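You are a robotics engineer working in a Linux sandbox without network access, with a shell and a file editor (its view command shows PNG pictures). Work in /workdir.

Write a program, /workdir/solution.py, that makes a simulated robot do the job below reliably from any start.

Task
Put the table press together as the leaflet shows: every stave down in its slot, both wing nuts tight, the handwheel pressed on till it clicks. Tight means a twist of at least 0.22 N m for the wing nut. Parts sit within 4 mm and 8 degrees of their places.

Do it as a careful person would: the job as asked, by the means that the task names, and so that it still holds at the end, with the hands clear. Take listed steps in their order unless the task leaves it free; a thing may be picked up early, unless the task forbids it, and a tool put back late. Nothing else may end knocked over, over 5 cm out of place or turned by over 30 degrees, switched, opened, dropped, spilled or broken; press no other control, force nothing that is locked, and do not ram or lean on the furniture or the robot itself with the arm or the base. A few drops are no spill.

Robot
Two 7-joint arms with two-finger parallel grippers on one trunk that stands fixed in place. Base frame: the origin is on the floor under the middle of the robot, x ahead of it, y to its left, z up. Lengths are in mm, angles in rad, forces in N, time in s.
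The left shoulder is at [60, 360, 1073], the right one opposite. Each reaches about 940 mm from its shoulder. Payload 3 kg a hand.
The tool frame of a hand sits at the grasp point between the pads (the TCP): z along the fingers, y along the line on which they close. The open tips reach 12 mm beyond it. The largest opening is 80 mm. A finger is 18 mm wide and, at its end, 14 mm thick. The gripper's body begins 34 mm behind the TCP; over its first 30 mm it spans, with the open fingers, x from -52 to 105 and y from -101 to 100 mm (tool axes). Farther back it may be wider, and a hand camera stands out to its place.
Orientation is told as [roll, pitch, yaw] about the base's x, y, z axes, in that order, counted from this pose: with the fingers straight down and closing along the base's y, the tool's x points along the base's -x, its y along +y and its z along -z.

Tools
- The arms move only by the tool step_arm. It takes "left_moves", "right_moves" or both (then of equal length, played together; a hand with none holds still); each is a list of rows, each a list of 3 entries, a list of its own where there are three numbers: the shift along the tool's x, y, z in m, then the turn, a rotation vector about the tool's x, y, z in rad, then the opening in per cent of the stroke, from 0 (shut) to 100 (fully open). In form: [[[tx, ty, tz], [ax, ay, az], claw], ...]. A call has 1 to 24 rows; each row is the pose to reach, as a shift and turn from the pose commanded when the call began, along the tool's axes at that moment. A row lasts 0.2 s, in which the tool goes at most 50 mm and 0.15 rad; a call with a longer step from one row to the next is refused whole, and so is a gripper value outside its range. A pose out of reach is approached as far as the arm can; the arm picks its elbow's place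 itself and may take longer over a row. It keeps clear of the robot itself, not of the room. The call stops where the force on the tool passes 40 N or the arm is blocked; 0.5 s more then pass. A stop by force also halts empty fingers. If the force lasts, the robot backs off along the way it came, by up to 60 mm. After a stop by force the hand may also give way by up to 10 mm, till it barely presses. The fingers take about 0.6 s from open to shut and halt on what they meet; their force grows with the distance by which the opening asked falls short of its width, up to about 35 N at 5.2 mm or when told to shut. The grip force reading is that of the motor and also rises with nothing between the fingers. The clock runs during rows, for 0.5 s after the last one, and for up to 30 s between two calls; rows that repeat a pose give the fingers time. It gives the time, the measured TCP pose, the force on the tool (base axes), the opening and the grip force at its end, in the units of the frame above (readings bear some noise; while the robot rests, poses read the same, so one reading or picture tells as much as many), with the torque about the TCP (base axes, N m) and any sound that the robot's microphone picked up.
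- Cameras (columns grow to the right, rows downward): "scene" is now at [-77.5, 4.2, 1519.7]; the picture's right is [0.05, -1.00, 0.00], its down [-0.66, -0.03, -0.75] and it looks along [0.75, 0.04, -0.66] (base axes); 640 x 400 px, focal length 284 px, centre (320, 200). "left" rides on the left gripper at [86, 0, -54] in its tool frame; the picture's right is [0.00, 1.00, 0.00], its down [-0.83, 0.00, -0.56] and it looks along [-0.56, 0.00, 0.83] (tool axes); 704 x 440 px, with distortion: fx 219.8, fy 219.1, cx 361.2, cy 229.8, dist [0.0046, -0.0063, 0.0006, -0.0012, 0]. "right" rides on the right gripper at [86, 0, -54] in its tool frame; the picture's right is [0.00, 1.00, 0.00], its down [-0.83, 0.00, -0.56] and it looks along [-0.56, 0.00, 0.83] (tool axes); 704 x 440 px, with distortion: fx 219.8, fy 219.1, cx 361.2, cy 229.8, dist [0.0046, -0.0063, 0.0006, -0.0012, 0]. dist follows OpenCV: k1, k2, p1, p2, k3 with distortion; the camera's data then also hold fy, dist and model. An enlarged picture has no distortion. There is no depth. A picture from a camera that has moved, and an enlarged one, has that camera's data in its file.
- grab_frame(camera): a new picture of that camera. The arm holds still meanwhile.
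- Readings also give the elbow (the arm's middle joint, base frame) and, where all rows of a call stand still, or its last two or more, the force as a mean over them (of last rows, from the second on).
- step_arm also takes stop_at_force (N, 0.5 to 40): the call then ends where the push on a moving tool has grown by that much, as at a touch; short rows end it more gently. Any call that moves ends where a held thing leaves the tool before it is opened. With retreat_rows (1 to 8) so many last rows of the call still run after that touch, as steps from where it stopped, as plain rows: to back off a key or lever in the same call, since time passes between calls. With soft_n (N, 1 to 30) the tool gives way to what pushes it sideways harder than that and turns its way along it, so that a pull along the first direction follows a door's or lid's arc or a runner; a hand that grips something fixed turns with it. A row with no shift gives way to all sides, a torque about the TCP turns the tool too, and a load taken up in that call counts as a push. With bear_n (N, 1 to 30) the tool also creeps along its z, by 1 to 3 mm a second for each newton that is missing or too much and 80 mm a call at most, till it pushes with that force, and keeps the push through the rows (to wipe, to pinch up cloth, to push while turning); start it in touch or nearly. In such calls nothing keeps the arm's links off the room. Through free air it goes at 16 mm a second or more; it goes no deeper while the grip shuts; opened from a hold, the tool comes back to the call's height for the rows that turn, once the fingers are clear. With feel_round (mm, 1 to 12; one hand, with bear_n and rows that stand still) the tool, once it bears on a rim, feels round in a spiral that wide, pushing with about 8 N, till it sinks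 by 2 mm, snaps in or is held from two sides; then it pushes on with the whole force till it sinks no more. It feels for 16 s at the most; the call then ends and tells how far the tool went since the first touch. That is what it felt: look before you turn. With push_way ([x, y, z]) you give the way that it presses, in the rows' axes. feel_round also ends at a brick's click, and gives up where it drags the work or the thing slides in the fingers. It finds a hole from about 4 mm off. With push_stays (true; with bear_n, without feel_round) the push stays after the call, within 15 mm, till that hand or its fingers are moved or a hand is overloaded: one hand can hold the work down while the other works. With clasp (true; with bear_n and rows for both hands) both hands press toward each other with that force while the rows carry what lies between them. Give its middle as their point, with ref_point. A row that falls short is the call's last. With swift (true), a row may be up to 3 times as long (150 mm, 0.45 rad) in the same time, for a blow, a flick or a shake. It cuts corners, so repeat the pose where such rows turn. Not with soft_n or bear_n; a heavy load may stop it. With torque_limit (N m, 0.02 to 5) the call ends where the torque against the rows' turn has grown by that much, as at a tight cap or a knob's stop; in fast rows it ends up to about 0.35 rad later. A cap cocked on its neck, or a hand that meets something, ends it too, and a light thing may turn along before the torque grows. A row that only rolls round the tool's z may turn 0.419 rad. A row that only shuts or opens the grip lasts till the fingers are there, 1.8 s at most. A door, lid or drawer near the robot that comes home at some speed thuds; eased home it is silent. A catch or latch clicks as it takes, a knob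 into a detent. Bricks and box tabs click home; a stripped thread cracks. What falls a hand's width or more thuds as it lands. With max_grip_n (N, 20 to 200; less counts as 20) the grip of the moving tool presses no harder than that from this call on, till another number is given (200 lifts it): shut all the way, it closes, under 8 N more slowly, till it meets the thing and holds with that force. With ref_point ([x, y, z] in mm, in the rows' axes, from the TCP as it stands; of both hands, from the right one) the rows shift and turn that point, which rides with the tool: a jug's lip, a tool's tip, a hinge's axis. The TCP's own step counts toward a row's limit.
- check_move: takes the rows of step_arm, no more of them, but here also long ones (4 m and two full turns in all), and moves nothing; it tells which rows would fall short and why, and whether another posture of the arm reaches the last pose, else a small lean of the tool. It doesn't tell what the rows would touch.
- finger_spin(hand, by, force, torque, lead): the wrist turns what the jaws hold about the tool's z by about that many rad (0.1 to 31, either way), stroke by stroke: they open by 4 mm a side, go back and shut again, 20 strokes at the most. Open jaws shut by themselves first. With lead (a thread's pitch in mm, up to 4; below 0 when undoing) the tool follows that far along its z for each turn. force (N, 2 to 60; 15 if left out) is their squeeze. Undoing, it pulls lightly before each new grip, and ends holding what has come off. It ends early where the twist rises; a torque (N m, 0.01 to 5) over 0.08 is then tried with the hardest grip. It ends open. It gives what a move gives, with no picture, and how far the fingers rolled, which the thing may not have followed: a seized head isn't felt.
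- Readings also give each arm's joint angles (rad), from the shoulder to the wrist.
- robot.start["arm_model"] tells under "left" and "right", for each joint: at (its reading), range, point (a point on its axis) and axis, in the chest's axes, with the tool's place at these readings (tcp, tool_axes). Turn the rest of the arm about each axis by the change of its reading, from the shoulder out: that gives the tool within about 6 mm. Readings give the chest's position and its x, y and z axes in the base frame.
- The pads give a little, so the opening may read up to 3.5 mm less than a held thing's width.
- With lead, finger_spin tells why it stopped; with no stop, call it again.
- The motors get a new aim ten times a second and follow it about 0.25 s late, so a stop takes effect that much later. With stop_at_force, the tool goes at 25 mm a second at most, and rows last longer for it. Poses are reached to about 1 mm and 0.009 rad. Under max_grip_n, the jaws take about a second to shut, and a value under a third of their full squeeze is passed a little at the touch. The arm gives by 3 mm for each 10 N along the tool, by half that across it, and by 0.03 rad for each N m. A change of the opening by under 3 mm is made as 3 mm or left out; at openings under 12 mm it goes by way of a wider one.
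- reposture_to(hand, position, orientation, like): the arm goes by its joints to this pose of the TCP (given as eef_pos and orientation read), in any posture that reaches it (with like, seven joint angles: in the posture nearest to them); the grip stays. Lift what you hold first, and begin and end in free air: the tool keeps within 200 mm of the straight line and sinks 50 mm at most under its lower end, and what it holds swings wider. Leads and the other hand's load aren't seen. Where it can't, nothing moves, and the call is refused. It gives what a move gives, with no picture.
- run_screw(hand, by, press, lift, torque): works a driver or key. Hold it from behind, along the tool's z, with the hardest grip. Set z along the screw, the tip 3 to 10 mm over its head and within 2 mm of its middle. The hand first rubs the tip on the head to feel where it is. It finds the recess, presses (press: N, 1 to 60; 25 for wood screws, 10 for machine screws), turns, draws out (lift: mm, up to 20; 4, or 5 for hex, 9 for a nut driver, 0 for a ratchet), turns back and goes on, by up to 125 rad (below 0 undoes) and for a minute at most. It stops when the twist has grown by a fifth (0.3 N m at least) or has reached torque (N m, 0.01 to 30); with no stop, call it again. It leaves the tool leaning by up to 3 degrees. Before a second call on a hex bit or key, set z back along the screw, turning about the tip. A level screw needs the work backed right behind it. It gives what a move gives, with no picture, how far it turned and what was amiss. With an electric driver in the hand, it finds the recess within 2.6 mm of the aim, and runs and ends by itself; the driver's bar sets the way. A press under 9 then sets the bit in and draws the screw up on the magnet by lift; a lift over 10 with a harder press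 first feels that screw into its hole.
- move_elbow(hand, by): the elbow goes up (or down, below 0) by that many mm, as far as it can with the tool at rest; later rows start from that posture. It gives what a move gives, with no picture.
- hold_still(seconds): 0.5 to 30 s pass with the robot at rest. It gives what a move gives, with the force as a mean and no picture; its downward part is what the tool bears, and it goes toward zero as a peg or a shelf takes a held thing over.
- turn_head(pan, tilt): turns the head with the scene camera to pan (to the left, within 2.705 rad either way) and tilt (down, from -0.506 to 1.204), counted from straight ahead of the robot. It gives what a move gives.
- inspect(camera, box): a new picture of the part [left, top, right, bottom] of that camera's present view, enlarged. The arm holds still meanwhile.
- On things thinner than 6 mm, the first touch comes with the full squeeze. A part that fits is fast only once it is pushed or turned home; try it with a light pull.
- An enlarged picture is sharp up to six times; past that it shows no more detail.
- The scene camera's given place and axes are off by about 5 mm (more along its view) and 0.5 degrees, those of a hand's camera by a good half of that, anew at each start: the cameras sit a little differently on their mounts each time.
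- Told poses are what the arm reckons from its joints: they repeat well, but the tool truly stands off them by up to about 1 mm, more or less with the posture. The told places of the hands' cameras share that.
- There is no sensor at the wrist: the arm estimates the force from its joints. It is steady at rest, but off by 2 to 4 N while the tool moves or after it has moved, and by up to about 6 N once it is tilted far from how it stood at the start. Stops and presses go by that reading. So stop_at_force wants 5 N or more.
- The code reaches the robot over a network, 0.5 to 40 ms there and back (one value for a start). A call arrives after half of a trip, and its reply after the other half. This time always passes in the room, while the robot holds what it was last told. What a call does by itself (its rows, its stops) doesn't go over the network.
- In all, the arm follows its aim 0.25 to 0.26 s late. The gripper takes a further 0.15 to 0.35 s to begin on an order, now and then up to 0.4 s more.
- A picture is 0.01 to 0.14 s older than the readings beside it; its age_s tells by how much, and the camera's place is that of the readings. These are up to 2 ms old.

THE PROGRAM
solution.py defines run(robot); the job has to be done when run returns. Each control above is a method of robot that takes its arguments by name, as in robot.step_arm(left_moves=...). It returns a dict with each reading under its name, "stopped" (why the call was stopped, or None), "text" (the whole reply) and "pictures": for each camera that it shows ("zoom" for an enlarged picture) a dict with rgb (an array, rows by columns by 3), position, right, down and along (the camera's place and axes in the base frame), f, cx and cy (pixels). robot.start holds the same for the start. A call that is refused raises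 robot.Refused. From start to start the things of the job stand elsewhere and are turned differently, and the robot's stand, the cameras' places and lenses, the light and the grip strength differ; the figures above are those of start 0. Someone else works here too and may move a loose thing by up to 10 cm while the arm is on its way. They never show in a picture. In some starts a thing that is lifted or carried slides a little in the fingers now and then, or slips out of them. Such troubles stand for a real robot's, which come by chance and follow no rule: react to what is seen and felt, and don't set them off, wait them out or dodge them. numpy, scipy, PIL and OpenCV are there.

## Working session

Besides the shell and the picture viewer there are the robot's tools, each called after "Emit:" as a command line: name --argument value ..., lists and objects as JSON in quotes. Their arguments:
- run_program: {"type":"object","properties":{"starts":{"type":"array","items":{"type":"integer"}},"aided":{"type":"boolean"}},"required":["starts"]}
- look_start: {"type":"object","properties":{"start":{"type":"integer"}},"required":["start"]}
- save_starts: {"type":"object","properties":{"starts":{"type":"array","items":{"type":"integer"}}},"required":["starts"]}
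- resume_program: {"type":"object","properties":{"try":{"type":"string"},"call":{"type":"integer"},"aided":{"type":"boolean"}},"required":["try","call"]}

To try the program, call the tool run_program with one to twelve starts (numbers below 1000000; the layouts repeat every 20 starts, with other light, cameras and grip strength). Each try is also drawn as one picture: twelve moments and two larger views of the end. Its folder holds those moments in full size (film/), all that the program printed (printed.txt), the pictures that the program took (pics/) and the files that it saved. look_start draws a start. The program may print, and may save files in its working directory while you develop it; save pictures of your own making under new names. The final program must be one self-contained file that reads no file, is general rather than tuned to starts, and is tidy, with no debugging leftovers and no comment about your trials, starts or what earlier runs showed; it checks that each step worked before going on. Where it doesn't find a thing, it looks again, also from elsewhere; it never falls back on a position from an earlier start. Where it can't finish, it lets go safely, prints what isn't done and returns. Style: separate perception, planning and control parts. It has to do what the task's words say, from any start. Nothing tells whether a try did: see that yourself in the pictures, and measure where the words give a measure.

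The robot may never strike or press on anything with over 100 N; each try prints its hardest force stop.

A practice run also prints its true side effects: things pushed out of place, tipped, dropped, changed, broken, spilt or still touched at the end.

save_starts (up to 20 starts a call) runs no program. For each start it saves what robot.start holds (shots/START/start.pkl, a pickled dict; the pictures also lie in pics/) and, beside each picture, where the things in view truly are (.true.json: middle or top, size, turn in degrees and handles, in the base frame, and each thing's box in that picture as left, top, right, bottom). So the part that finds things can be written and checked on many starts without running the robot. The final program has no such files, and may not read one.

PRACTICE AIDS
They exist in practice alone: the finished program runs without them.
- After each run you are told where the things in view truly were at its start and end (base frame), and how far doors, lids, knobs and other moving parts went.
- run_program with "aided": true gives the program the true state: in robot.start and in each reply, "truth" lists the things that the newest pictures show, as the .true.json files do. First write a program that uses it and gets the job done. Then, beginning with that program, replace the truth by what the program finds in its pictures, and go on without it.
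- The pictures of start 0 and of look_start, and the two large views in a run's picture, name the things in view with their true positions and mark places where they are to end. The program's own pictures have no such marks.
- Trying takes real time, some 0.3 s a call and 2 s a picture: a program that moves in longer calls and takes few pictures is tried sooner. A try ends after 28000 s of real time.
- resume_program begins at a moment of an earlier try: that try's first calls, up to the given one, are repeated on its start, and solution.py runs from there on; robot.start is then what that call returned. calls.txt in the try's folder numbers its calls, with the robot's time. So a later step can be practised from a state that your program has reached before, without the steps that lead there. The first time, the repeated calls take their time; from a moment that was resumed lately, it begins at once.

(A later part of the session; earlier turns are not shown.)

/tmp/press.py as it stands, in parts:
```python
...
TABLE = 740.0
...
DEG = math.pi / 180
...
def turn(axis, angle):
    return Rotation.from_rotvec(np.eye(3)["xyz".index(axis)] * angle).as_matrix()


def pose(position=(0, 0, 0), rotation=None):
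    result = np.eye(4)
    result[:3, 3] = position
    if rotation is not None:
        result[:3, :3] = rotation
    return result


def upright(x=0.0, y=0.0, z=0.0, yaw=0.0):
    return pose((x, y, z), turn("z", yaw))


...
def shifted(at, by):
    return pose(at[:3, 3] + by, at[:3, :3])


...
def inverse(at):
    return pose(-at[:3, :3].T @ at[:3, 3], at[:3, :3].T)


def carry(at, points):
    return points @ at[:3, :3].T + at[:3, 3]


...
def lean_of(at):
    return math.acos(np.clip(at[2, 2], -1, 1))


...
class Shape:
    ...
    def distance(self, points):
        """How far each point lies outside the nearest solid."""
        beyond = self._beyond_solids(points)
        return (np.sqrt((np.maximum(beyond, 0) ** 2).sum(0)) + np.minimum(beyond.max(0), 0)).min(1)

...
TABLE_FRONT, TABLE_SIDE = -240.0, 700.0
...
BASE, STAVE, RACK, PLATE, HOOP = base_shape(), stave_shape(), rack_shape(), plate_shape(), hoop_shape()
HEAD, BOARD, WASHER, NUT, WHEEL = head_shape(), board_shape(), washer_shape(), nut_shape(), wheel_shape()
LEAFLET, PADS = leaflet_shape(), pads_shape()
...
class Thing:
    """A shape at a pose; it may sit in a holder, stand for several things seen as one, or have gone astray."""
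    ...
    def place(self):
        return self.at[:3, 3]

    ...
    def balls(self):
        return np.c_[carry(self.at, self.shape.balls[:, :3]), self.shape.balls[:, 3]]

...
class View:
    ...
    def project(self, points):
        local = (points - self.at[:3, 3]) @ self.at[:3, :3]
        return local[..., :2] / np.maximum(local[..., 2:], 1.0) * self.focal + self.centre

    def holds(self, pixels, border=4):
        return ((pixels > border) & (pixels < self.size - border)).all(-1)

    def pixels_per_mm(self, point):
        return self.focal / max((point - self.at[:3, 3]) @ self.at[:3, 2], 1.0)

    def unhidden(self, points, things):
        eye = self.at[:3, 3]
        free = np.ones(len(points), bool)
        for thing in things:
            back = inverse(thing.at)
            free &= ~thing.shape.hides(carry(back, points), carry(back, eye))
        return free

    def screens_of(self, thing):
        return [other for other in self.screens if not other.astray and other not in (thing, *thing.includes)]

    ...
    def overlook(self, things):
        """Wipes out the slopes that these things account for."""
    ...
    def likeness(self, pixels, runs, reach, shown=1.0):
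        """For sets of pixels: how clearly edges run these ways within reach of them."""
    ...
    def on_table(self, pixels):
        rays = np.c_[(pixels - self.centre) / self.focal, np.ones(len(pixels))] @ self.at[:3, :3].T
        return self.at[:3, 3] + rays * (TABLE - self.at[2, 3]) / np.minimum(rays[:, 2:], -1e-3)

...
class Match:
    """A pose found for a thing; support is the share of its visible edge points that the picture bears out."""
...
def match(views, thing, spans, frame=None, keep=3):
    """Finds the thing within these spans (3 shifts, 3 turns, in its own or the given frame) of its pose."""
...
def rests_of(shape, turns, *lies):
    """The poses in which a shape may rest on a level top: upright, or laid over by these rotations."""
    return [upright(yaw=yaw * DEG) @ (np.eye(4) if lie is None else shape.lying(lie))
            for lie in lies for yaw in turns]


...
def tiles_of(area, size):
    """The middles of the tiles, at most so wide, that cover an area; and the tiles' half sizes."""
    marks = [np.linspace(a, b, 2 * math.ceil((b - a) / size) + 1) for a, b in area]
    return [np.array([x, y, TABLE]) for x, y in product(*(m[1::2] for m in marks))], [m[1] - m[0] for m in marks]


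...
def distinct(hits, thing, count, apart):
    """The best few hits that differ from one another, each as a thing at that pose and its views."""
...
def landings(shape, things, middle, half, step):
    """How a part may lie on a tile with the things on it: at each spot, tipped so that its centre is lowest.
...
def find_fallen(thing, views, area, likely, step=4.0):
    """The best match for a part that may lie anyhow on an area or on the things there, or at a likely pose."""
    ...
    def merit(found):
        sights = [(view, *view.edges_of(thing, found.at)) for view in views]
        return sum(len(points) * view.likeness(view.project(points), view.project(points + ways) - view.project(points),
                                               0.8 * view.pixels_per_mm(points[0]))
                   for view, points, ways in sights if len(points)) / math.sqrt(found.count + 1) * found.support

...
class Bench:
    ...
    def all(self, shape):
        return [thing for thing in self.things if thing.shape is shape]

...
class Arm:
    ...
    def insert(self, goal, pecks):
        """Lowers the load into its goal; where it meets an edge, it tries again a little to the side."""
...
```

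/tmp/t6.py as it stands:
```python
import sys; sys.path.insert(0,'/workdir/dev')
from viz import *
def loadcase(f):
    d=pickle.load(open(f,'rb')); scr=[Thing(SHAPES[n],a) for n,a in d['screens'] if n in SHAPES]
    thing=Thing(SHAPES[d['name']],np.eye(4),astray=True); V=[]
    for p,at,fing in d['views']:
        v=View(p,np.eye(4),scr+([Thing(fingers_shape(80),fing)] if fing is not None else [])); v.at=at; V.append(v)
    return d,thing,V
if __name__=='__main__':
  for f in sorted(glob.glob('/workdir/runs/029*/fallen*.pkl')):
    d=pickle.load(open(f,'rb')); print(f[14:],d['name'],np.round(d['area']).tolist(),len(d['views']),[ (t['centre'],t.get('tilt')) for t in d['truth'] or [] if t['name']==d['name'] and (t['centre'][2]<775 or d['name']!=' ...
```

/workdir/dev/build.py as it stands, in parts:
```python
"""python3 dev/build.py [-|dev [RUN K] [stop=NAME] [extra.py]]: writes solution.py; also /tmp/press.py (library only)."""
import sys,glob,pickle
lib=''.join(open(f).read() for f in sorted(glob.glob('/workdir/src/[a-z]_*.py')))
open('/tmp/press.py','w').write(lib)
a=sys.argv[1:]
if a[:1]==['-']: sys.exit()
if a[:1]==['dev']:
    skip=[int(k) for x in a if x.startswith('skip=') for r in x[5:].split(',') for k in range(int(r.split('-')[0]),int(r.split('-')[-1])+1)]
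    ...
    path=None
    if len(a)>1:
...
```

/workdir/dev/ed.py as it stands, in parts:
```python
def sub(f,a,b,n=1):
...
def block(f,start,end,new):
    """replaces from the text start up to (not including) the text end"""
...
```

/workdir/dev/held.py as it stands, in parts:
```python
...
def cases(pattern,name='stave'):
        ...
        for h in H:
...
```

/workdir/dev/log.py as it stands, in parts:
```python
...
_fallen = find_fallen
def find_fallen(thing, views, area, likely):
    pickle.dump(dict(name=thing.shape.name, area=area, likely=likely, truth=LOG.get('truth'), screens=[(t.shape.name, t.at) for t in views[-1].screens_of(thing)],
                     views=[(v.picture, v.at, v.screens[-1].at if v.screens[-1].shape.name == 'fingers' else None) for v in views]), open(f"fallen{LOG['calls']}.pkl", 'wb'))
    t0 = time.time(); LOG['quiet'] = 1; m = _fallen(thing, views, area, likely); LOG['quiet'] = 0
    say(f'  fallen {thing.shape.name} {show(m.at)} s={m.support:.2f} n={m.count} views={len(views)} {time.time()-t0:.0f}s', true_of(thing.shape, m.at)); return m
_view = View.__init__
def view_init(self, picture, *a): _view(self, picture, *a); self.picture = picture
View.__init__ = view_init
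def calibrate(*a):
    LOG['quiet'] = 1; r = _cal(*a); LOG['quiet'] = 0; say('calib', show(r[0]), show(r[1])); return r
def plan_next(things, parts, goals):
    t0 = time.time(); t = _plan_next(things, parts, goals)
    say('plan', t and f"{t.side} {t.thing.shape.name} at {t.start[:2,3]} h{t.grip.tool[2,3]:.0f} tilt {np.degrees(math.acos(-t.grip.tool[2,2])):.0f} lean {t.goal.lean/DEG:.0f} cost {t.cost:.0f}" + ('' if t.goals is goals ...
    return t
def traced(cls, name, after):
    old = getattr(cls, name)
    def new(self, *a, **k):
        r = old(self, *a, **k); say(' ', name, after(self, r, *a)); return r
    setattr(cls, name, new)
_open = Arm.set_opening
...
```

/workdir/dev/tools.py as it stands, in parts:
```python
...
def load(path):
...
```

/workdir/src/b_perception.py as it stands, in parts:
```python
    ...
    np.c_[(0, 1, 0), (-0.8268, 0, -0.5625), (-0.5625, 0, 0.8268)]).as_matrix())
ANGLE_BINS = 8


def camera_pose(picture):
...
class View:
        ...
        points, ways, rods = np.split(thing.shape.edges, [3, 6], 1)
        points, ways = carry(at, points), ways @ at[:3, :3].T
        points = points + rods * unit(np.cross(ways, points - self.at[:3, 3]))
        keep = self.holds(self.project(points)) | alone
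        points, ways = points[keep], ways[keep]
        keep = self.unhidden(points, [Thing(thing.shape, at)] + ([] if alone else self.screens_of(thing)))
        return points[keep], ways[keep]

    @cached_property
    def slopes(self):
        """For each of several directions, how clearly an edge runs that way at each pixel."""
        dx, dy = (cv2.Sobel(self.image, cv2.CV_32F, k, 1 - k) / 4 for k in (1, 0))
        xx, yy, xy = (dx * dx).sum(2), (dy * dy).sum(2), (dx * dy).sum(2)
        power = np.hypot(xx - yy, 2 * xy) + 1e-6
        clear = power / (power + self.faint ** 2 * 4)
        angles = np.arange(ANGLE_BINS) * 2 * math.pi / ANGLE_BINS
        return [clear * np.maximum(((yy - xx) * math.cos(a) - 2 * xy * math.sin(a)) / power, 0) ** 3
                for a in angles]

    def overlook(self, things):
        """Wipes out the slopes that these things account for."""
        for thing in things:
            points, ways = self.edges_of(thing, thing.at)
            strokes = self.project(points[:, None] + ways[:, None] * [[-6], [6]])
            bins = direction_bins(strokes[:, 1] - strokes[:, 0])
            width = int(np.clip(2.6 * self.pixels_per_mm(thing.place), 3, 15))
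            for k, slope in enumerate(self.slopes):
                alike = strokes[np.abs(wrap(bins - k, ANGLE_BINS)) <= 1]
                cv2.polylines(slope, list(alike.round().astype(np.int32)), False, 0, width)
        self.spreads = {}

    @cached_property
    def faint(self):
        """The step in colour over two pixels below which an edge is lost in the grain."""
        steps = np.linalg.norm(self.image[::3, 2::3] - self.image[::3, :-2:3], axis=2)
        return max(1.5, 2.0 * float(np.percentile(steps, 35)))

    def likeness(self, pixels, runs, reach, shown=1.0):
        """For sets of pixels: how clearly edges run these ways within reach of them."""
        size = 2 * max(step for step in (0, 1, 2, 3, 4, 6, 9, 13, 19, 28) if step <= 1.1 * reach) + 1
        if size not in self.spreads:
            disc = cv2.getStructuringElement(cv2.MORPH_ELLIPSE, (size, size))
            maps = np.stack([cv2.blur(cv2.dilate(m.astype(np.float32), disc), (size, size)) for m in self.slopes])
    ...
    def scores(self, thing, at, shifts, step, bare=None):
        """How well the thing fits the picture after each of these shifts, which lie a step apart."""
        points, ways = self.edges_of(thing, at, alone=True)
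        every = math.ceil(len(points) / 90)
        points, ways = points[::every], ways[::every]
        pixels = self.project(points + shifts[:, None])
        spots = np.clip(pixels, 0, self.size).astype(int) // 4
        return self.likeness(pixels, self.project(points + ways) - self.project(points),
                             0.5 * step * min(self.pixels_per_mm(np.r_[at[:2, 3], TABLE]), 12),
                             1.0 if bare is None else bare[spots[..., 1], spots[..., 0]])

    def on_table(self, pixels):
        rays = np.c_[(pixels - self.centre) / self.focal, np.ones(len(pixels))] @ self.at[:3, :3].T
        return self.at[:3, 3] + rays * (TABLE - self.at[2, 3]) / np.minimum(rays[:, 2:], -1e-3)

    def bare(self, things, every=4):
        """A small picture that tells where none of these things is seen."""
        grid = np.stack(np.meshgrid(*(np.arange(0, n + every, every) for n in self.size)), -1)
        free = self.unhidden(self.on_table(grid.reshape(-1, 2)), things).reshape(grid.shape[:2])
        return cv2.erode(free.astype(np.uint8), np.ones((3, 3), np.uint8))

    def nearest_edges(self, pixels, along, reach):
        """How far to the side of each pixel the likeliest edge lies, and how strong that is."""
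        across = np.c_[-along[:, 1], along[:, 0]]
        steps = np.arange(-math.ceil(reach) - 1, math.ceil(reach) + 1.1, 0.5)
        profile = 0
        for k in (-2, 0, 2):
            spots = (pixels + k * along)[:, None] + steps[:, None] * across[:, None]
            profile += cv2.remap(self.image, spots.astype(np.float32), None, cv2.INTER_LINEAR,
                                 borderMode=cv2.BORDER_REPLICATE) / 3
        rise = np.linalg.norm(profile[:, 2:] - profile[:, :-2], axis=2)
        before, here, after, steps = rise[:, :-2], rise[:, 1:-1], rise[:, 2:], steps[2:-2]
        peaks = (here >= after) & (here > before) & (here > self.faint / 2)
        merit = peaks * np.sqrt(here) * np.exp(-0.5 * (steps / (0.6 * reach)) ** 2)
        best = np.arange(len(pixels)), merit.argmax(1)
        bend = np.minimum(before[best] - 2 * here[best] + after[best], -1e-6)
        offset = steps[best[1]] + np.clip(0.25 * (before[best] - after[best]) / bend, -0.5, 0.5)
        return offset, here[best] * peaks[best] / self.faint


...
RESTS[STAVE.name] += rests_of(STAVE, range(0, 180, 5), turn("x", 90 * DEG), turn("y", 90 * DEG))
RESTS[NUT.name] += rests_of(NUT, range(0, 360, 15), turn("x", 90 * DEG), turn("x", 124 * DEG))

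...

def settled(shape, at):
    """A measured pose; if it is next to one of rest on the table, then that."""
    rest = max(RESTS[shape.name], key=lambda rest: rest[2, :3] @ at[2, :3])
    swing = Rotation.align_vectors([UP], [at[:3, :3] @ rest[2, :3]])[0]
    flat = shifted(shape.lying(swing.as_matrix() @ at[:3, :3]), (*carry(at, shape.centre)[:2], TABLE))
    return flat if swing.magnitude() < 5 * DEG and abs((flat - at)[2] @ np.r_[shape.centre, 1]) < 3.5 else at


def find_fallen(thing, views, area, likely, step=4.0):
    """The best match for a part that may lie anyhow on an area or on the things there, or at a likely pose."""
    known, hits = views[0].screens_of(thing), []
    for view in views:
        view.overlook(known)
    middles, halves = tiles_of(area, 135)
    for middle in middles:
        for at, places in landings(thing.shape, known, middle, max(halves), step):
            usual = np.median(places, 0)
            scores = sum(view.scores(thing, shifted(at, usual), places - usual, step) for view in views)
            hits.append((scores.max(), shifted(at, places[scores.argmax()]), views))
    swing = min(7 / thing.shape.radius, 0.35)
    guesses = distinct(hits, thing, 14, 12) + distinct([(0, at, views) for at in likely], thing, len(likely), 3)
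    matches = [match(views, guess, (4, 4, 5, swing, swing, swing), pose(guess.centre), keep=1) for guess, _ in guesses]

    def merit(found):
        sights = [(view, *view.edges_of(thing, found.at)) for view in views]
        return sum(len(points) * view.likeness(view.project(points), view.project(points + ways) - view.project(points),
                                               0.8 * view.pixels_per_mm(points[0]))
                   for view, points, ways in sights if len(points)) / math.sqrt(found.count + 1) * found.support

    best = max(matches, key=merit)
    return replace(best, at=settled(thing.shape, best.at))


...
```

```bash
cd /workdir; cat > /tmp/e1.py <<'EOF'
import sys; sys.path.insert(0,'/workdir/dev')
from ed import *
block('b','''    def bare(self, things, every=4):''','''    def nearest_edges''','''    @cached_property
    def ground(self):
        """For every fourth pixel of every fourth row, the point of the table's plane that lies behind it."""
        grid = np.stack(np.meshgrid(*(np.arange(0, n, 4) for n in self.size)), -1)
        rays = np.dstack([(grid - self.centre) / self.focal, np.ones(grid.shape[:2])]) @ self.at[:3, :3].T
        return self.at[:3, 3] + rays * (TABLE - self.at[2, 3]) / np.minimum(rays[..., 2:], -1e-3)

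    def bare(self, things):
        """A small picture that tells where none of these things is seen."""
        free = self.unhidden(self.ground.reshape(-1, 3), things).reshape(self.ground.shape[:2])
        return cv2.erode(free.astype(np.uint8), np.ones((3, 3), np.uint8))

    def read(self, small, pixels):
        """The values of a small picture at these pixels; 0 outside it."""
        spots = np.clip(pixels, 0, self.size - 1).astype(int) // 4
        return small[spots[..., 1], spots[..., 0]] * self.holds(pixels, 0)

    def wood(self, known):
        """A small picture: 1 where it shows a stave's tint that no known thing explains, -1 where no stave can be."""
        logs, bare = np.log(self.image[::4, ::4] + 6), self.bare(known) > 0
        tints, ahead = logs[..., :2] - logs[..., 1:], self.ground[..., 0] - known[0].place[0]
        table = bare & (ahead > TABLE_FRONT) & (ahead < 150)
        tinted = np.linalg.norm(tints - np.median(tints[table] if table.any() else tints[0], 0) - STAVE_TINT, axis=2) < 0.13
        wooden = [thing for thing in known if thing.shape in (STAVE, HEAD, LEAFLET)]
        return (tinted & (self.bare(wooden) > 0)).astype(int) - (bare & ~tinted)

''')
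block('b','''    def on_table(self''','''    @cached_property
    def ground''','')
sub('b','''        spots = np.clip(pixels, 0, self.size).astype(int) // 4
        return self.likeness(pixels, self.project(points + ways) - self.project(points),
                             0.5 * step * min(self.pixels_per_mm(np.r_[at[:2, 3], TABLE]), 12),
                             1.0 if bare is None else bare[spots[..., 1], spots[..., 0]])
''','''        return self.likeness(pixels, self.project(points + ways) - self.project(points),
                             0.5 * step * min(self.pixels_per_mm(np.r_[at[:2, 3], TABLE]), 12),
                             1.0 if bare is None else self.read(bare, pixels))
''')
sub('b','''        every = math.ceil(len(points) / 90)
''','''        every = len(points) // 91 + 1
''')
sub('b','''ANGLE_BINS = 8
''','''ANGLE_BINS = 8
STAVE_TINT = (0.28, 0.30)   # log(red / green) and log(green / blue), beyond those of the table
''')
sub('b','''def settled(shape''','''def stave_hits(views, known, area, step=4.0):
    """Poses, with scores, in which a stave fills the space where the views agree on its tint."""
    low = np.array([area[0][0] - 60, area[1][0] - 60, TABLE - 2 * step])
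    sizes = np.ceil(np.array([np.ptp(area[0]) + 120, np.ptp(area[1]) + 120, 170]) / step).astype(int)
    cells = low + step * np.indices(sizes).reshape(3, -1).T
    votes = np.array([view.read(view.wood(known), view.project(cells)) for view in views])
    worth = np.where((votes < 0).any(0) | (cells[:, 2] < TABLE), -2, (votes > 0).sum(0) ** 2 - 0.5)
    seeds = np.flatnonzero(worth > 1)
    worth[seeds[np.min([thing.shape.distance(carry(inverse(thing.at), cells[seeds])) for thing in known], 0) < 0]] = -2
    body = np.array(list(product((-10, 0, 10), (-2.5, 2.5), np.linspace(-47, 47, 12))))
    chance = np.random.default_rng(0)

    def score(centres, turns):
        spots = np.round((centres[:, None] + body @ turns.as_matrix().transpose(0, 2, 1) - low) / step).astype(int)
        return worth[np.ravel_multi_index(spots.T, sizes, mode="clip")].mean(0)

    if not (worth > 1).any():
        return []
    centres = chance.choice(cells[worth > 1], 20000, p=worth[worth > 1] / worth[worth > 1].sum())
    turns = Rotation.from_quat(chance.normal(size=(len(centres), 4)))
    best = np.argsort(-score(centres, turns))[:300]
    centres, turns = centres[best], turns[best]
    for spread in np.geomspace(8, 1, 60):
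        along = turns.apply(chance.normal(size=(len(centres), 3)) * (0.4, 0.4, 1) * spread)
        tries = centres + along, turns * Rotation.from_rotvec(chance.normal(size=along.shape) * (0.01, 0.01, 0.06) * spread)
        better = (score(*tries) > score(centres, turns))[:, None]
        centres = np.where(better, tries[0], centres)
        turns = Rotation.from_quat(np.where(better, tries[1].as_quat(), turns.as_quat()))
    return [(value, pose(centre, rotation) @ pose(-STAVE.centre), views)
            for value, centre, rotation in zip(score(centres, turns), centres, turns.as_matrix())]


def settled(shape''')
EOF
python3 /tmp/e1.py; python3 dev/build.py -; cat > /tmp/t8.py <<'EOF'
import sys; sys.path.insert(0,'/tmp')
from t6 import *
def truths(d,V):
    K=[t for t in V[0].screens if t.shape is STAVE]
    return [t for t in d['truth'] or [] if t['name']=='stave' and all(np.linalg.norm(t['centre']-k.centre)>9 for k in K)]
def files():
    for run in sorted(glob.glob('/workdir/runs/0[23][90]_start*')):
        seen=[]
        for f in sorted(glob.glob(run+'/fallen*.pkl'),key=lambda f:int(f.split('fallen')[1][:-4])):
            d=pickle.load(open(f,'rb'))
            if d['name']!='stave': continue
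            K=[carry(a,STAVE.centre) for n,a in d['screens'] if n=='stave']
            T=[t for t in d['truth'] or [] if t['name']=='stave' and all(np.linalg.norm(t['centre']-k)>9 for k in K)]
            T=[t for t in T if all(a-10<c<b+10 for c,(a,b) in zip(t['centre'],d['area']))]
            key=(np.ptp(d['area'][0])>100,tuple((np.array(T[0]['centre'])//40)) if T else None)
            if key in seen or len(d['views'])<3: continue
            seen.append(key); yield f,T
if __name__=='__main__':
    L=list(files()); pickle.dump(L,open('/tmp/cases.pkl','wb')); print(len(L))
    for f,T in L:
        d,thing,V=loadcase(f); t0=time.time()
        H=stave_hits(V,V[0].screens_of(thing),d['area']); G=distinct(H,thing,3,12)
        print(f[17:-4],round(np.ptp(d['area'][0])),[(t['centre'],t['tilt']) for t in T][:1],f'{time.time()-t0:.0f}s',H and round(max(h[0] for h in H),1),[((g.centre-T[0]['centre']).round().astype(int).tolist() if T else g.centre.round(),round(lean_of(g.at)/DEG)) for g,_ in G[:2]])
EOF
python3 /tmp/t8.py
```

```text
61
_start16/fallen219 260 [] 2s 3.6 [(array([ 667., -140.,  749.]), 91), (array([ 669., -151.,  749.]), 104)]
_start16/fallen235 90 [([672.0, -145.0, 744.0], 90)] 2s 13.6 [([-1, 4, 5], 91), ([-2, 3, 5], 88)]
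_start16/fallen267 260 [([672.0, -145.0, 744.0], 90)] 2s 10.4 [([0, 8, 4], 90), ([-1, -1, 5], 90)]
_start19/fallen163 260 [([718.0, 5.0, 790.0], 0)] 2s 4.0 [([4, 2, -2], 180), ([4, 4, -2], 3)]
_start19/fallen179 24 [([718.0, 5.0, 790.0], 0)] 1s 11.9 [([2, -1, 0], 179), ([2, 0, 2], 179)]
_start16/fallen285 260 [([809.0, -134.0, 797.0], 90)] 2s 6.6 [([-7, -25, 8], 135), ([-14, -21, 13], 47)]
_start16/fallen298 40 [([809.0, -134.0, 797.0], 90)] 2s 10.8 [([-8, 2, 6], 90), ([-7, 2, 6], 90)]
_start16/fallen1132 260 [([648.0, 3.0, 762.0], 108)] 2s 14.8 [([-2, 1, 5], 66), ([-1, 2, 4], 113)]
_start16/fallen1148 40 [([648.0, 3.0, 762.0], 108)] 1s 12.3 [([1, 3, 2], 70), ([2, 2, -1], 107)]
_start16/fallen1256 260 [([689.0, 65.0, 816.0], 0)] 2s 11.2 [([2, 3, -2], 0), ([1, 2, -1], 180)]
_start16/fallen1272 90 [([689.0, 65.0, 816.0], 0)] 1s 15.4 [([0, 1, -2], 2), ([0, 0, -2], 4)]
_start16/fallen1285 40 [] 1s 15.5 [(array([689.,  16., 791.]), 91), (array([690.,  23., 790.]), 83)]
_start17/fallen97 260 [([610.0, 300.0, 815.0], 18)] 2s 1.8 [([4, -10, -10], 5), ([5, -7, -27], 178)]
_start17/fallen107 90 [] 1s [] []
_start17/fallen190 260 [] 1s [] []
_start17/fallen253 260 [([757.0, 237.0, 744.0], 90)] 2s 14.1 [([-3, 2, 7], 93), ([-3, 3, 7], 88)]
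_start17/fallen302 40 [([748.0, 232.0, 744.0], 90)] 1s 14.1 [([1, 2, 5], 90), ([3, 0, 5], 91)]
_start17/fallen373 260 [([709.0, 209.0, 744.0], 90)] 2s 13.8 [([0, 2, 5], 90), ([0, -1, 6], 91)]
_start17/fallen386 40 [([709.0, 209.0, 744.0], 90)] 1s 15.0 [([2, -1, 2], 90), ([3, -1, 2], 90)]
_start17/fallen510 260 [([642.0, 186.0, 744.0], 90)] 2s 13.3 [([-4, 4, 5], 89), ([8, 1, 6], 89)]
_start17/fallen523 40 [([642.0, 186.0, 744.0], 90)] 1s 14.5 [([2, 3, 5], 90), ([2, 2, 5], 90)]
_start17/fallen594 260 [([634.0, 168.0, 744.0], 90)] 2s 13.8 [([3, -1, 7], 89), ([4, -1, 6], 92)]
_start17/fallen607 40 [([634.0, 168.0, 744.0], 90)] 1s 14.5 [([0, 3, 6], 90), ([0, 3, 4], 90)]
_start17/fallen684 260 [([636.0, 159.0, 744.0], 90)] 2s 13.6 [([5, -1, 5], 89), ([2, 1, 6], 91)]
_start17/fallen697 40 [([636.0, 159.0, 744.0], 90)] 1s 14.3 [([1, 2, 5], 90), ([0, 0, 6], 92)]
_start17/fallen896 260 [([637.0, 118.0, 744.0], 90)] 2s 13.3 [([-3, 2, 6], 93), ([-3, 2, 5], 89)]
_start17/fallen912 40 [([637.0, 118.0, 744.0], 90)] 1s 14.8 [([2, 1, 4], 89), ([2, 0, 3], 90)]
_start2/fallen147 260 [([754.0, 194.0, 744.0], 90)] 1s 13.6 [([-2, -2, 4], 90), ([-2, 0, 4], 90)]
_start2/fallen183 260 [([756.0, 209.0, 744.0], 90)] 1s 13.6 [([1, 7, 4], 90), ([1, 6, 4], 90)]
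_start2/fallen196 40 [([756.0, 209.0, 744.0], 90)] 1s 14.5 [([0, -1, 2], 90), ([-1, -2, 4], 90)]
_start2/fallen448 40 [([744.0, 199.0, 744.0], 90)] 1s 14.8 [([-1, -1, 3], 90), ([-3, 0, 4], 90)]
_start2/fallen2330 260 [([817.0, 52.0, 797.0], 90)] 2s 9.0 [([-3, 0, 4], 90), ([-7, 6, 3], 91)]
_start2/fallen2346 40 [([817.0, 52.0, 797.0], 90)] 1s 14.3 [([113, -35, -43], 87), ([106, -34, -43], 88)]
_start2/fallen2718 260 [([641.0, 307.0, 770.0], 90)] 2s 9.2 [([-1, -3, 9], 93), ([-10, -4, 10], 92)]
_start2/fallen2731 40 [] 1s 10.8 [(array([640., 297., 776.]), 90), (array([641., 297., 777.]), 91)]
_start2/fallen2786 260 [] 1s [] []
_start2/fallen3034 260 [([732.0, 75.0, 836.0], 10)] 1s 6.0 [([-2, 4, 0], 13), ([-4, 5, 2], 11)]
_start2/fallen3402 260 [([715.0, 33.0, 799.0], 75)] 1s 7.5 [([1, 5, 1], 88), ([1, 3, -3], 85)]
_start2/fallen3418 40 [([715.0, 33.0, 799.0], 75)] 1s 11.2 [([-1, 2, -2], 103), ([0, 1, -1], 72)]
_start3/fallen127 260 [([711.0, 105.0, 744.0], 90)] 2s 13.4 [([1, 3, 7], 88), ([1, 4, 9], 95)]
_start3/fallen140 40 [([711.0, 105.0, 744.0], 90)] 1s 8.1 [([-1, -1, 7], 94), ([-2, -1, 4], 90)]
_start3/fallen173 260 [([695.0, 79.0, 744.0], 90)] 1s 11.7 [([4, 2, 7], 91), ([-8, 1, 8], 93)]
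_start3/fallen189 40 [([695.0, 79.0, 744.0], 90)] 1s 14.2 [([-2, 2, 8], 94), ([-2, -1, 6], 92)]
_start3/fallen222 260 [([679.0, 79.0, 744.0], 90)] 1s 13.1 [([6, -1, 6], 88), ([4, 1, 6], 90)]
_start3/fallen238 40 [([679.0, 79.0, 744.0], 90)] 1s 14.3 [([-2, 0, 5], 90), ([2, 2, 6], 90)]
_start3/fallen270 260 [([663.0, 80.0, 744.0], 90)] 1s 13.6 [([0, 1, 8], 91), ([4, 1, 7], 90)]
_start3/fallen286 40 [([663.0, 80.0, 744.0], 90)] 1s 14.8 [([1, 0, 5], 90), ([1, 0, 6], 89)]
_start3/fallen366 260 [([629.0, 66.0, 744.0], 90)] 1s 12.8 [([-4, 1, 5], 89), ([4, 3, 5], 90)]
_start3/fallen382 40 [([629.0, 66.0, 744.0], 90)] 1s 14.5 [([3, 0, 6], 88), ([2, 1, 5], 88)]
_start3/fallen606 260 [([633.0, 15.0, 752.0], 90)] 1s 9.2 [([4, -1, 5], 89), ([4, -1, 7], 89)]
_start3/fallen622 40 [([633.0, 15.0, 752.0], 90)] 1s 12.6 [([-2, 0, 2], 88), ([-1, 0, 1], 90)]
_start6/fallen306 260 [([704.0, -50.0, 763.0], 111)] 2s 10.6 [([1, 6, -1], 118), ([0, 5, 0], 65)]
_start6/fallen322 40 [([704.0, -50.0, 763.0], 111)] 1s 13.3 [([-1, 4, 0], 117), ([-2, 6, 2], 63)]
_start6/fallen335 90 [] 1s 5.3 [(array([ 657., -427.,  768.]), 89), (array([ 657., -425.,  769.]), 89)]
_start6/fallen356 260 [] 1s [] []
_start8/fallen196 260 [([618.0, 16.0, 744.0], 90)] 2s 11.9 [([-2, -9, 4], 90), ([-4, -7, 4], 89)]
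_start8/fallen212 40 [([618.0, 16.0, 744.0], 90)] 2s 14.3 [([-2, -1, 4], 90), ([-2, 0, 4], 90)]
_start8/fallen449 260 [([770.0, 121.0, 744.0], 90)] 2s 13.8 [([0, 0, 4], 91), ([1, -2, 6], 91)]
_start8/fallen459 40 [([770.0, 121.0, 744.0], 90)] 1s 7.5 [([5, -4, 1], 85), ([4, -2, 0], 92)]
_start8/fallen596 260 [([642.0, 41.0, 752.0], 90)] 2s 9.9 [([-3, 2, 4], 90), ([1, -2, 3], 91)]
_start8/fallen612 40 [([642.0, 41.0, 752.0], 90)] 1s 13.3 [([0, 0, -1], 92), ([0, -1, 0], 93)]
```

```bash
cd /workdir; cat > /tmp/e1.py <<'EOF'
import sys; sys.path.insert(0,'/workdir/dev')
from ed import *
block('b','''def find_fallen(thing''','''    def merit(found):''','''def find_fallen(thing, views, area, likely):
    """The best match for a part that may lie anyhow on an area or on the things there, or at a likely pose."""
    known = views[0].screens_of(thing)
    for view in views:
        view.overlook(known)
    swing = min(7 / thing.shape.radius, 0.35)
    if thing.shape is STAVE:
        spans = (6, 6, 7, swing, swing, 0.45)
        guesses = [replace(guess, at=guess.at @ upright(yaw=roll * DEG))
                   for guess, _ in distinct(stave_hits(views, known, area), thing, 3, 12) for roll in (0, 45, 90, 135)]
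    else:
        spans = (4, 4, 5, swing, swing, swing)
        guesses = [guess for guess, _ in distinct(landing_hits(views, thing, known, area), thing, 14, 12)]
    guesses += [guess for guess, _ in distinct([(0, at, views) for at in likely], thing, len(likely), 3)]
    matches = [match(views, guess, spans, pose(guess.centre, guess.at[:3, :3]), keep=1) for guess in guesses]
    if not matches:
        return Match(thing.at)

''')
sub('b','''def stave_hits(''','''def landing_hits(views, thing, known, area, step=4.0):
    """Poses, with scores, in which a part may have landed on an area."""
    middles, halves = tiles_of(area, 135)
    for middle in middles:
        for at, places in landings(thing.shape, known, middle, max(halves), step):
            usual = np.median(places, 0)
            scores = sum(view.scores(thing, shifted(at, usual), places - usual, step) for view in views)
            yield scores.max(), shifted(at, places[scores.argmax()]), views


def stave_hits(''')
sub('b','''RESTS[NUT.name] += rests_of(NUT, range(0, 360, 15), turn("x", 90 * DEG), turn("x", 124 * DEG))''',
'''RESTS[NUT.name] += rests_of(NUT, range(0, 360, 15), turn("x", 124 * DEG),
                            *(turn("y", roll * DEG) @ turn("x", 90 * DEG) for roll in (-17, 17)))''')
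EOF
python3 /tmp/e1.py; python3 dev/build.py -; cat > /tmp/t9.py <<'EOF'
import sys; sys.path.insert(0,'/tmp')
from t6 import *
L=pickle.load(open('/tmp/cases.pkl','rb'))
easy=lambda f,T: T and T[0]['centre'][2]==744 and any(s in f for s in ('030_start17','030_start3','030_start2'))
L=[c for i,c in enumerate(L) if not easy(*c) or i%5==0][int(sys.argv[1])::2]
for f,T in L:
    d,thing,V=loadcase(f); t0=time.time()
    m=find_fallen(thing,V,d['area'],d['likely']); c=carry(m.at,STAVE.centre)
    K=[t for t in d['truth'] if t['name']=='stave']; t=min(K,key=lambda t:np.linalg.norm(t['centre']-c)) if K else dict(centre=c*0,tilt=0,foot_top_z=[0,0])
    z=Thing(STAVE,m.at).balls()[:,2]
    print(f[17:-4],round(np.ptp(d['area'][0])),f'{time.time()-t0:.0f}s s={m.support:.2f} n={m.count}',(c-t['centre']).round().astype(int),round(lean_of(m.at)/DEG),t['tilt'],(np.array([z.min(),z.max()])-t['foot_top_z']).round())
EOF
python3 /tmp/t9.py 0 > /tmp/o0 & python3 /tmp/t9.py 1 > /tmp/o1; wait; cat /tmp/o0 /tmp/o1 | sort
```

```text
_start16/fallen1132 260 15s s=0.50 n=259 [1 1 1] 111 108 [-2.  3.]
_start16/fallen1148 40 8s s=0.59 n=225 [ 1  2 -2] 106 108 [-0. -4.]
_start16/fallen1256 260 17s s=0.65 n=263 [ 1  2 -1] 180 0 [-1. -1.]
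_start16/fallen1272 90 13s s=0.52 n=268 [-1  1 -2] 0 0 [-2. -2.]
_start16/fallen1285 40 11s s=0.54 n=76 [ 19 -44 -46] 90 0 [ -8. -83.]
_start16/fallen219 260 16s s=0.51 n=267 [-2  1  1] 87 90 [-3.  3.]
_start16/fallen235 90 12s s=0.75 n=268 [-1  2  0] 90 90 [0. 0.]
_start16/fallen267 260 15s s=0.71 n=268 [1 2 0] 90 90 [0. 0.]
_start16/fallen285 260 16s s=0.37 n=189 [-79  35  27] 0 90 [-19.  73.]
_start16/fallen298 40 10s s=0.60 n=222 [-2  0  1] 88 90 [-1.  3.]
_start17/fallen107 90 2s s=0.30 n=159 [ 198 -149  -46] 90 0 [ -8. -83.]
_start17/fallen190 260 3s s=0.40 n=238 [ 326 -508  -39] 93 0 [ -4. -73.]
_start17/fallen253 260 17s s=0.75 n=249 [0 1 0] 90 90 [0. 0.]
_start17/fallen523 40 14s s=0.82 n=242 [1 1 0] 90 90 [0. 0.]
_start17/fallen896 260 15s s=0.80 n=243 [0 0 0] 90 90 [0. 0.]
_start17/fallen97 260 13s s=0.70 n=235 [ 0  1 -2] 17 18 [-2. -1.]
_start19/fallen163 260 19s s=0.57 n=244 [1 1 0] 0 0 [0. 0.]
_start19/fallen179 24 11s s=0.64 n=269 [1 1 0] 180 0 [-0. -0.]
_start2/fallen2330 260 18s s=0.70 n=234 [0 1 0] 89 90 [-1.  1.]
_start2/fallen2346 40 9s s=0.63 n=258 [-1  1  1] 91 90 [-1.  2.]
_start2/fallen2718 260 15s s=0.42 n=236 [-7 -1  8] 95 90 [-1. 15.]
_start2/fallen2731 40 11s s=0.50 n=244 [-79 -24 -27] 89 90 [-29. -26.]
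_start2/fallen2786 260 3s s=0.44 n=258 [-180 -538  -44] 90 90 [-53. -37.]
_start2/fallen3034 260 17s s=0.48 n=219 [ 0  1 -1] 10 10 [-0. -0.]
_start2/fallen3402 260 16s s=0.66 n=222 [ 0  1 -1] 78 75 [ 0. -3.]
_start2/fallen3418 40 13s s=0.77 n=234 [ 0  1 -1] 105 75 [-2. -1.]
_start2/fallen448 40 12s s=0.74 n=242 [0 0 0] 90 90 [0. 0.]
_start3/fallen140 40 11s s=0.75 n=186 [ 0 -1  0] 91 90 [-2.  1.]
_start3/fallen270 260 16s s=0.78 n=275 [-1 -1  0] 90 90 [0. 0.]
_start3/fallen606 260 16s s=0.71 n=238 [0 0 0] 90 90 [0. 0.]
_start3/fallen622 40 13s s=0.80 n=237 [0 0 1] 89 90 [-1.  1.]
_start6/fallen306 260 21s s=0.55 n=204 [ 1  2 -4] 69 111 [-3. -4.]
_start6/fallen322 40 13s s=0.51 n=201 [ 1  1 -2] 113 111 [-4.  0.]
_start6/fallen335 90 12s s=0.46 n=174 [-133 -262  -56] 88 0 [-21. -91.]
_start6/fallen356 260 2s s=0.46 n=200 [221 120 -38] 34 0 [-32. -44.]
_start8/fallen196 260 17s s=0.46 n=259 [-1  0  0] 88 90 [-6.  5.]
_start8/fallen212 40 14s s=0.66 n=255 [-1 -1  0] 90 90 [0. 0.]
_start8/fallen449 260 19s s=0.58 n=219 [-2  0  4] 90 90 [3. 4.]
_start8/fallen459 40 10s s=0.63 n=137 [1 0 0] 90 90 [0. 0.]
_start8/fallen596 260 14s s=0.69 n=235 [ 0  2 -3] 89 90 [-4. -2.]
_start8/fallen612 40 13s s=0.58 n=246 [-1  0  0] 90 90 [0. 0.]
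```

```bash
cd /workdir; sed -n '/^def find_fallen/,/^def calibrate/p' src/b_perception.py; sed -n '/def wood/,/def nearest_edges/p' src/b_perception.py
```

```text
def find_fallen(thing, views, area, likely):
    """The best match for a part that may lie anyhow on an area or on the things there, or at a likely pose."""
    known = views[0].screens_of(thing)
    for view in views:
        view.overlook(known)
    swing = min(7 / thing.shape.radius, 0.35)
    if thing.shape is STAVE:
        spans = (6, 6, 7, swing, swing, 0.45)
        guesses = [replace(guess, at=guess.at @ upright(yaw=roll * DEG))
                   for guess, _ in distinct(stave_hits(views, known, area), thing, 3, 12) for roll in (0, 45, 90, 135)]
    else:
        spans = (4, 4, 5, swing, swing, swing)
        guesses = [guess for guess, _ in distinct(landing_hits(views, thing, known, area), thing, 14, 12)]
    guesses += [guess for guess, _ in distinct([(0, at, views) for at in likely], thing, len(likely), 3)]
    matches = [match(views, guess, spans, pose(guess.centre, guess.at[:3, :3]), keep=1) for guess in guesses]
    if not matches:
        return Match(thing.at)

    def merit(found):
        sights = [(view, *view.edges_of(thing, found.at)) for view in views]
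        return sum(len(points) * view.likeness(view.project(points), view.project(points + ways) - view.project(points),
                                               0.8 * view.pixels_per_mm(points[0]))
                   for view, points, ways in sights if len(points)) / math.sqrt(found.count + 1) * found.support

    best = max(matches, key=merit)
    return replace(best, at=settled(thing.shape, best.at))


def calibrate(views, thing, close_up):
    def wood(self, known):
        """A small picture: 1 where it shows a stave's tint that no known thing explains, -1 where no stave can be."""
        logs, bare = np.log(self.image[::4, ::4] + 6), self.bare(known) > 0
        tints, ahead = logs[..., :2] - logs[..., 1:], self.ground[..., 0] - known[0].place[0]
        table = bare & (ahead > TABLE_FRONT) & (ahead < 150)
        tinted = np.linalg.norm(tints - np.median(tints[table] if table.any() else tints[0], 0) - STAVE_TINT, axis=2) < 0.13
        wooden = [thing for thing in known if thing.shape in (STAVE, HEAD, LEAFLET)]
        return (tinted & (self.bare(wooden) > 0)).astype(int) - (bare & ~tinted)

    def nearest_edges(self, pixels, along, reach):
```

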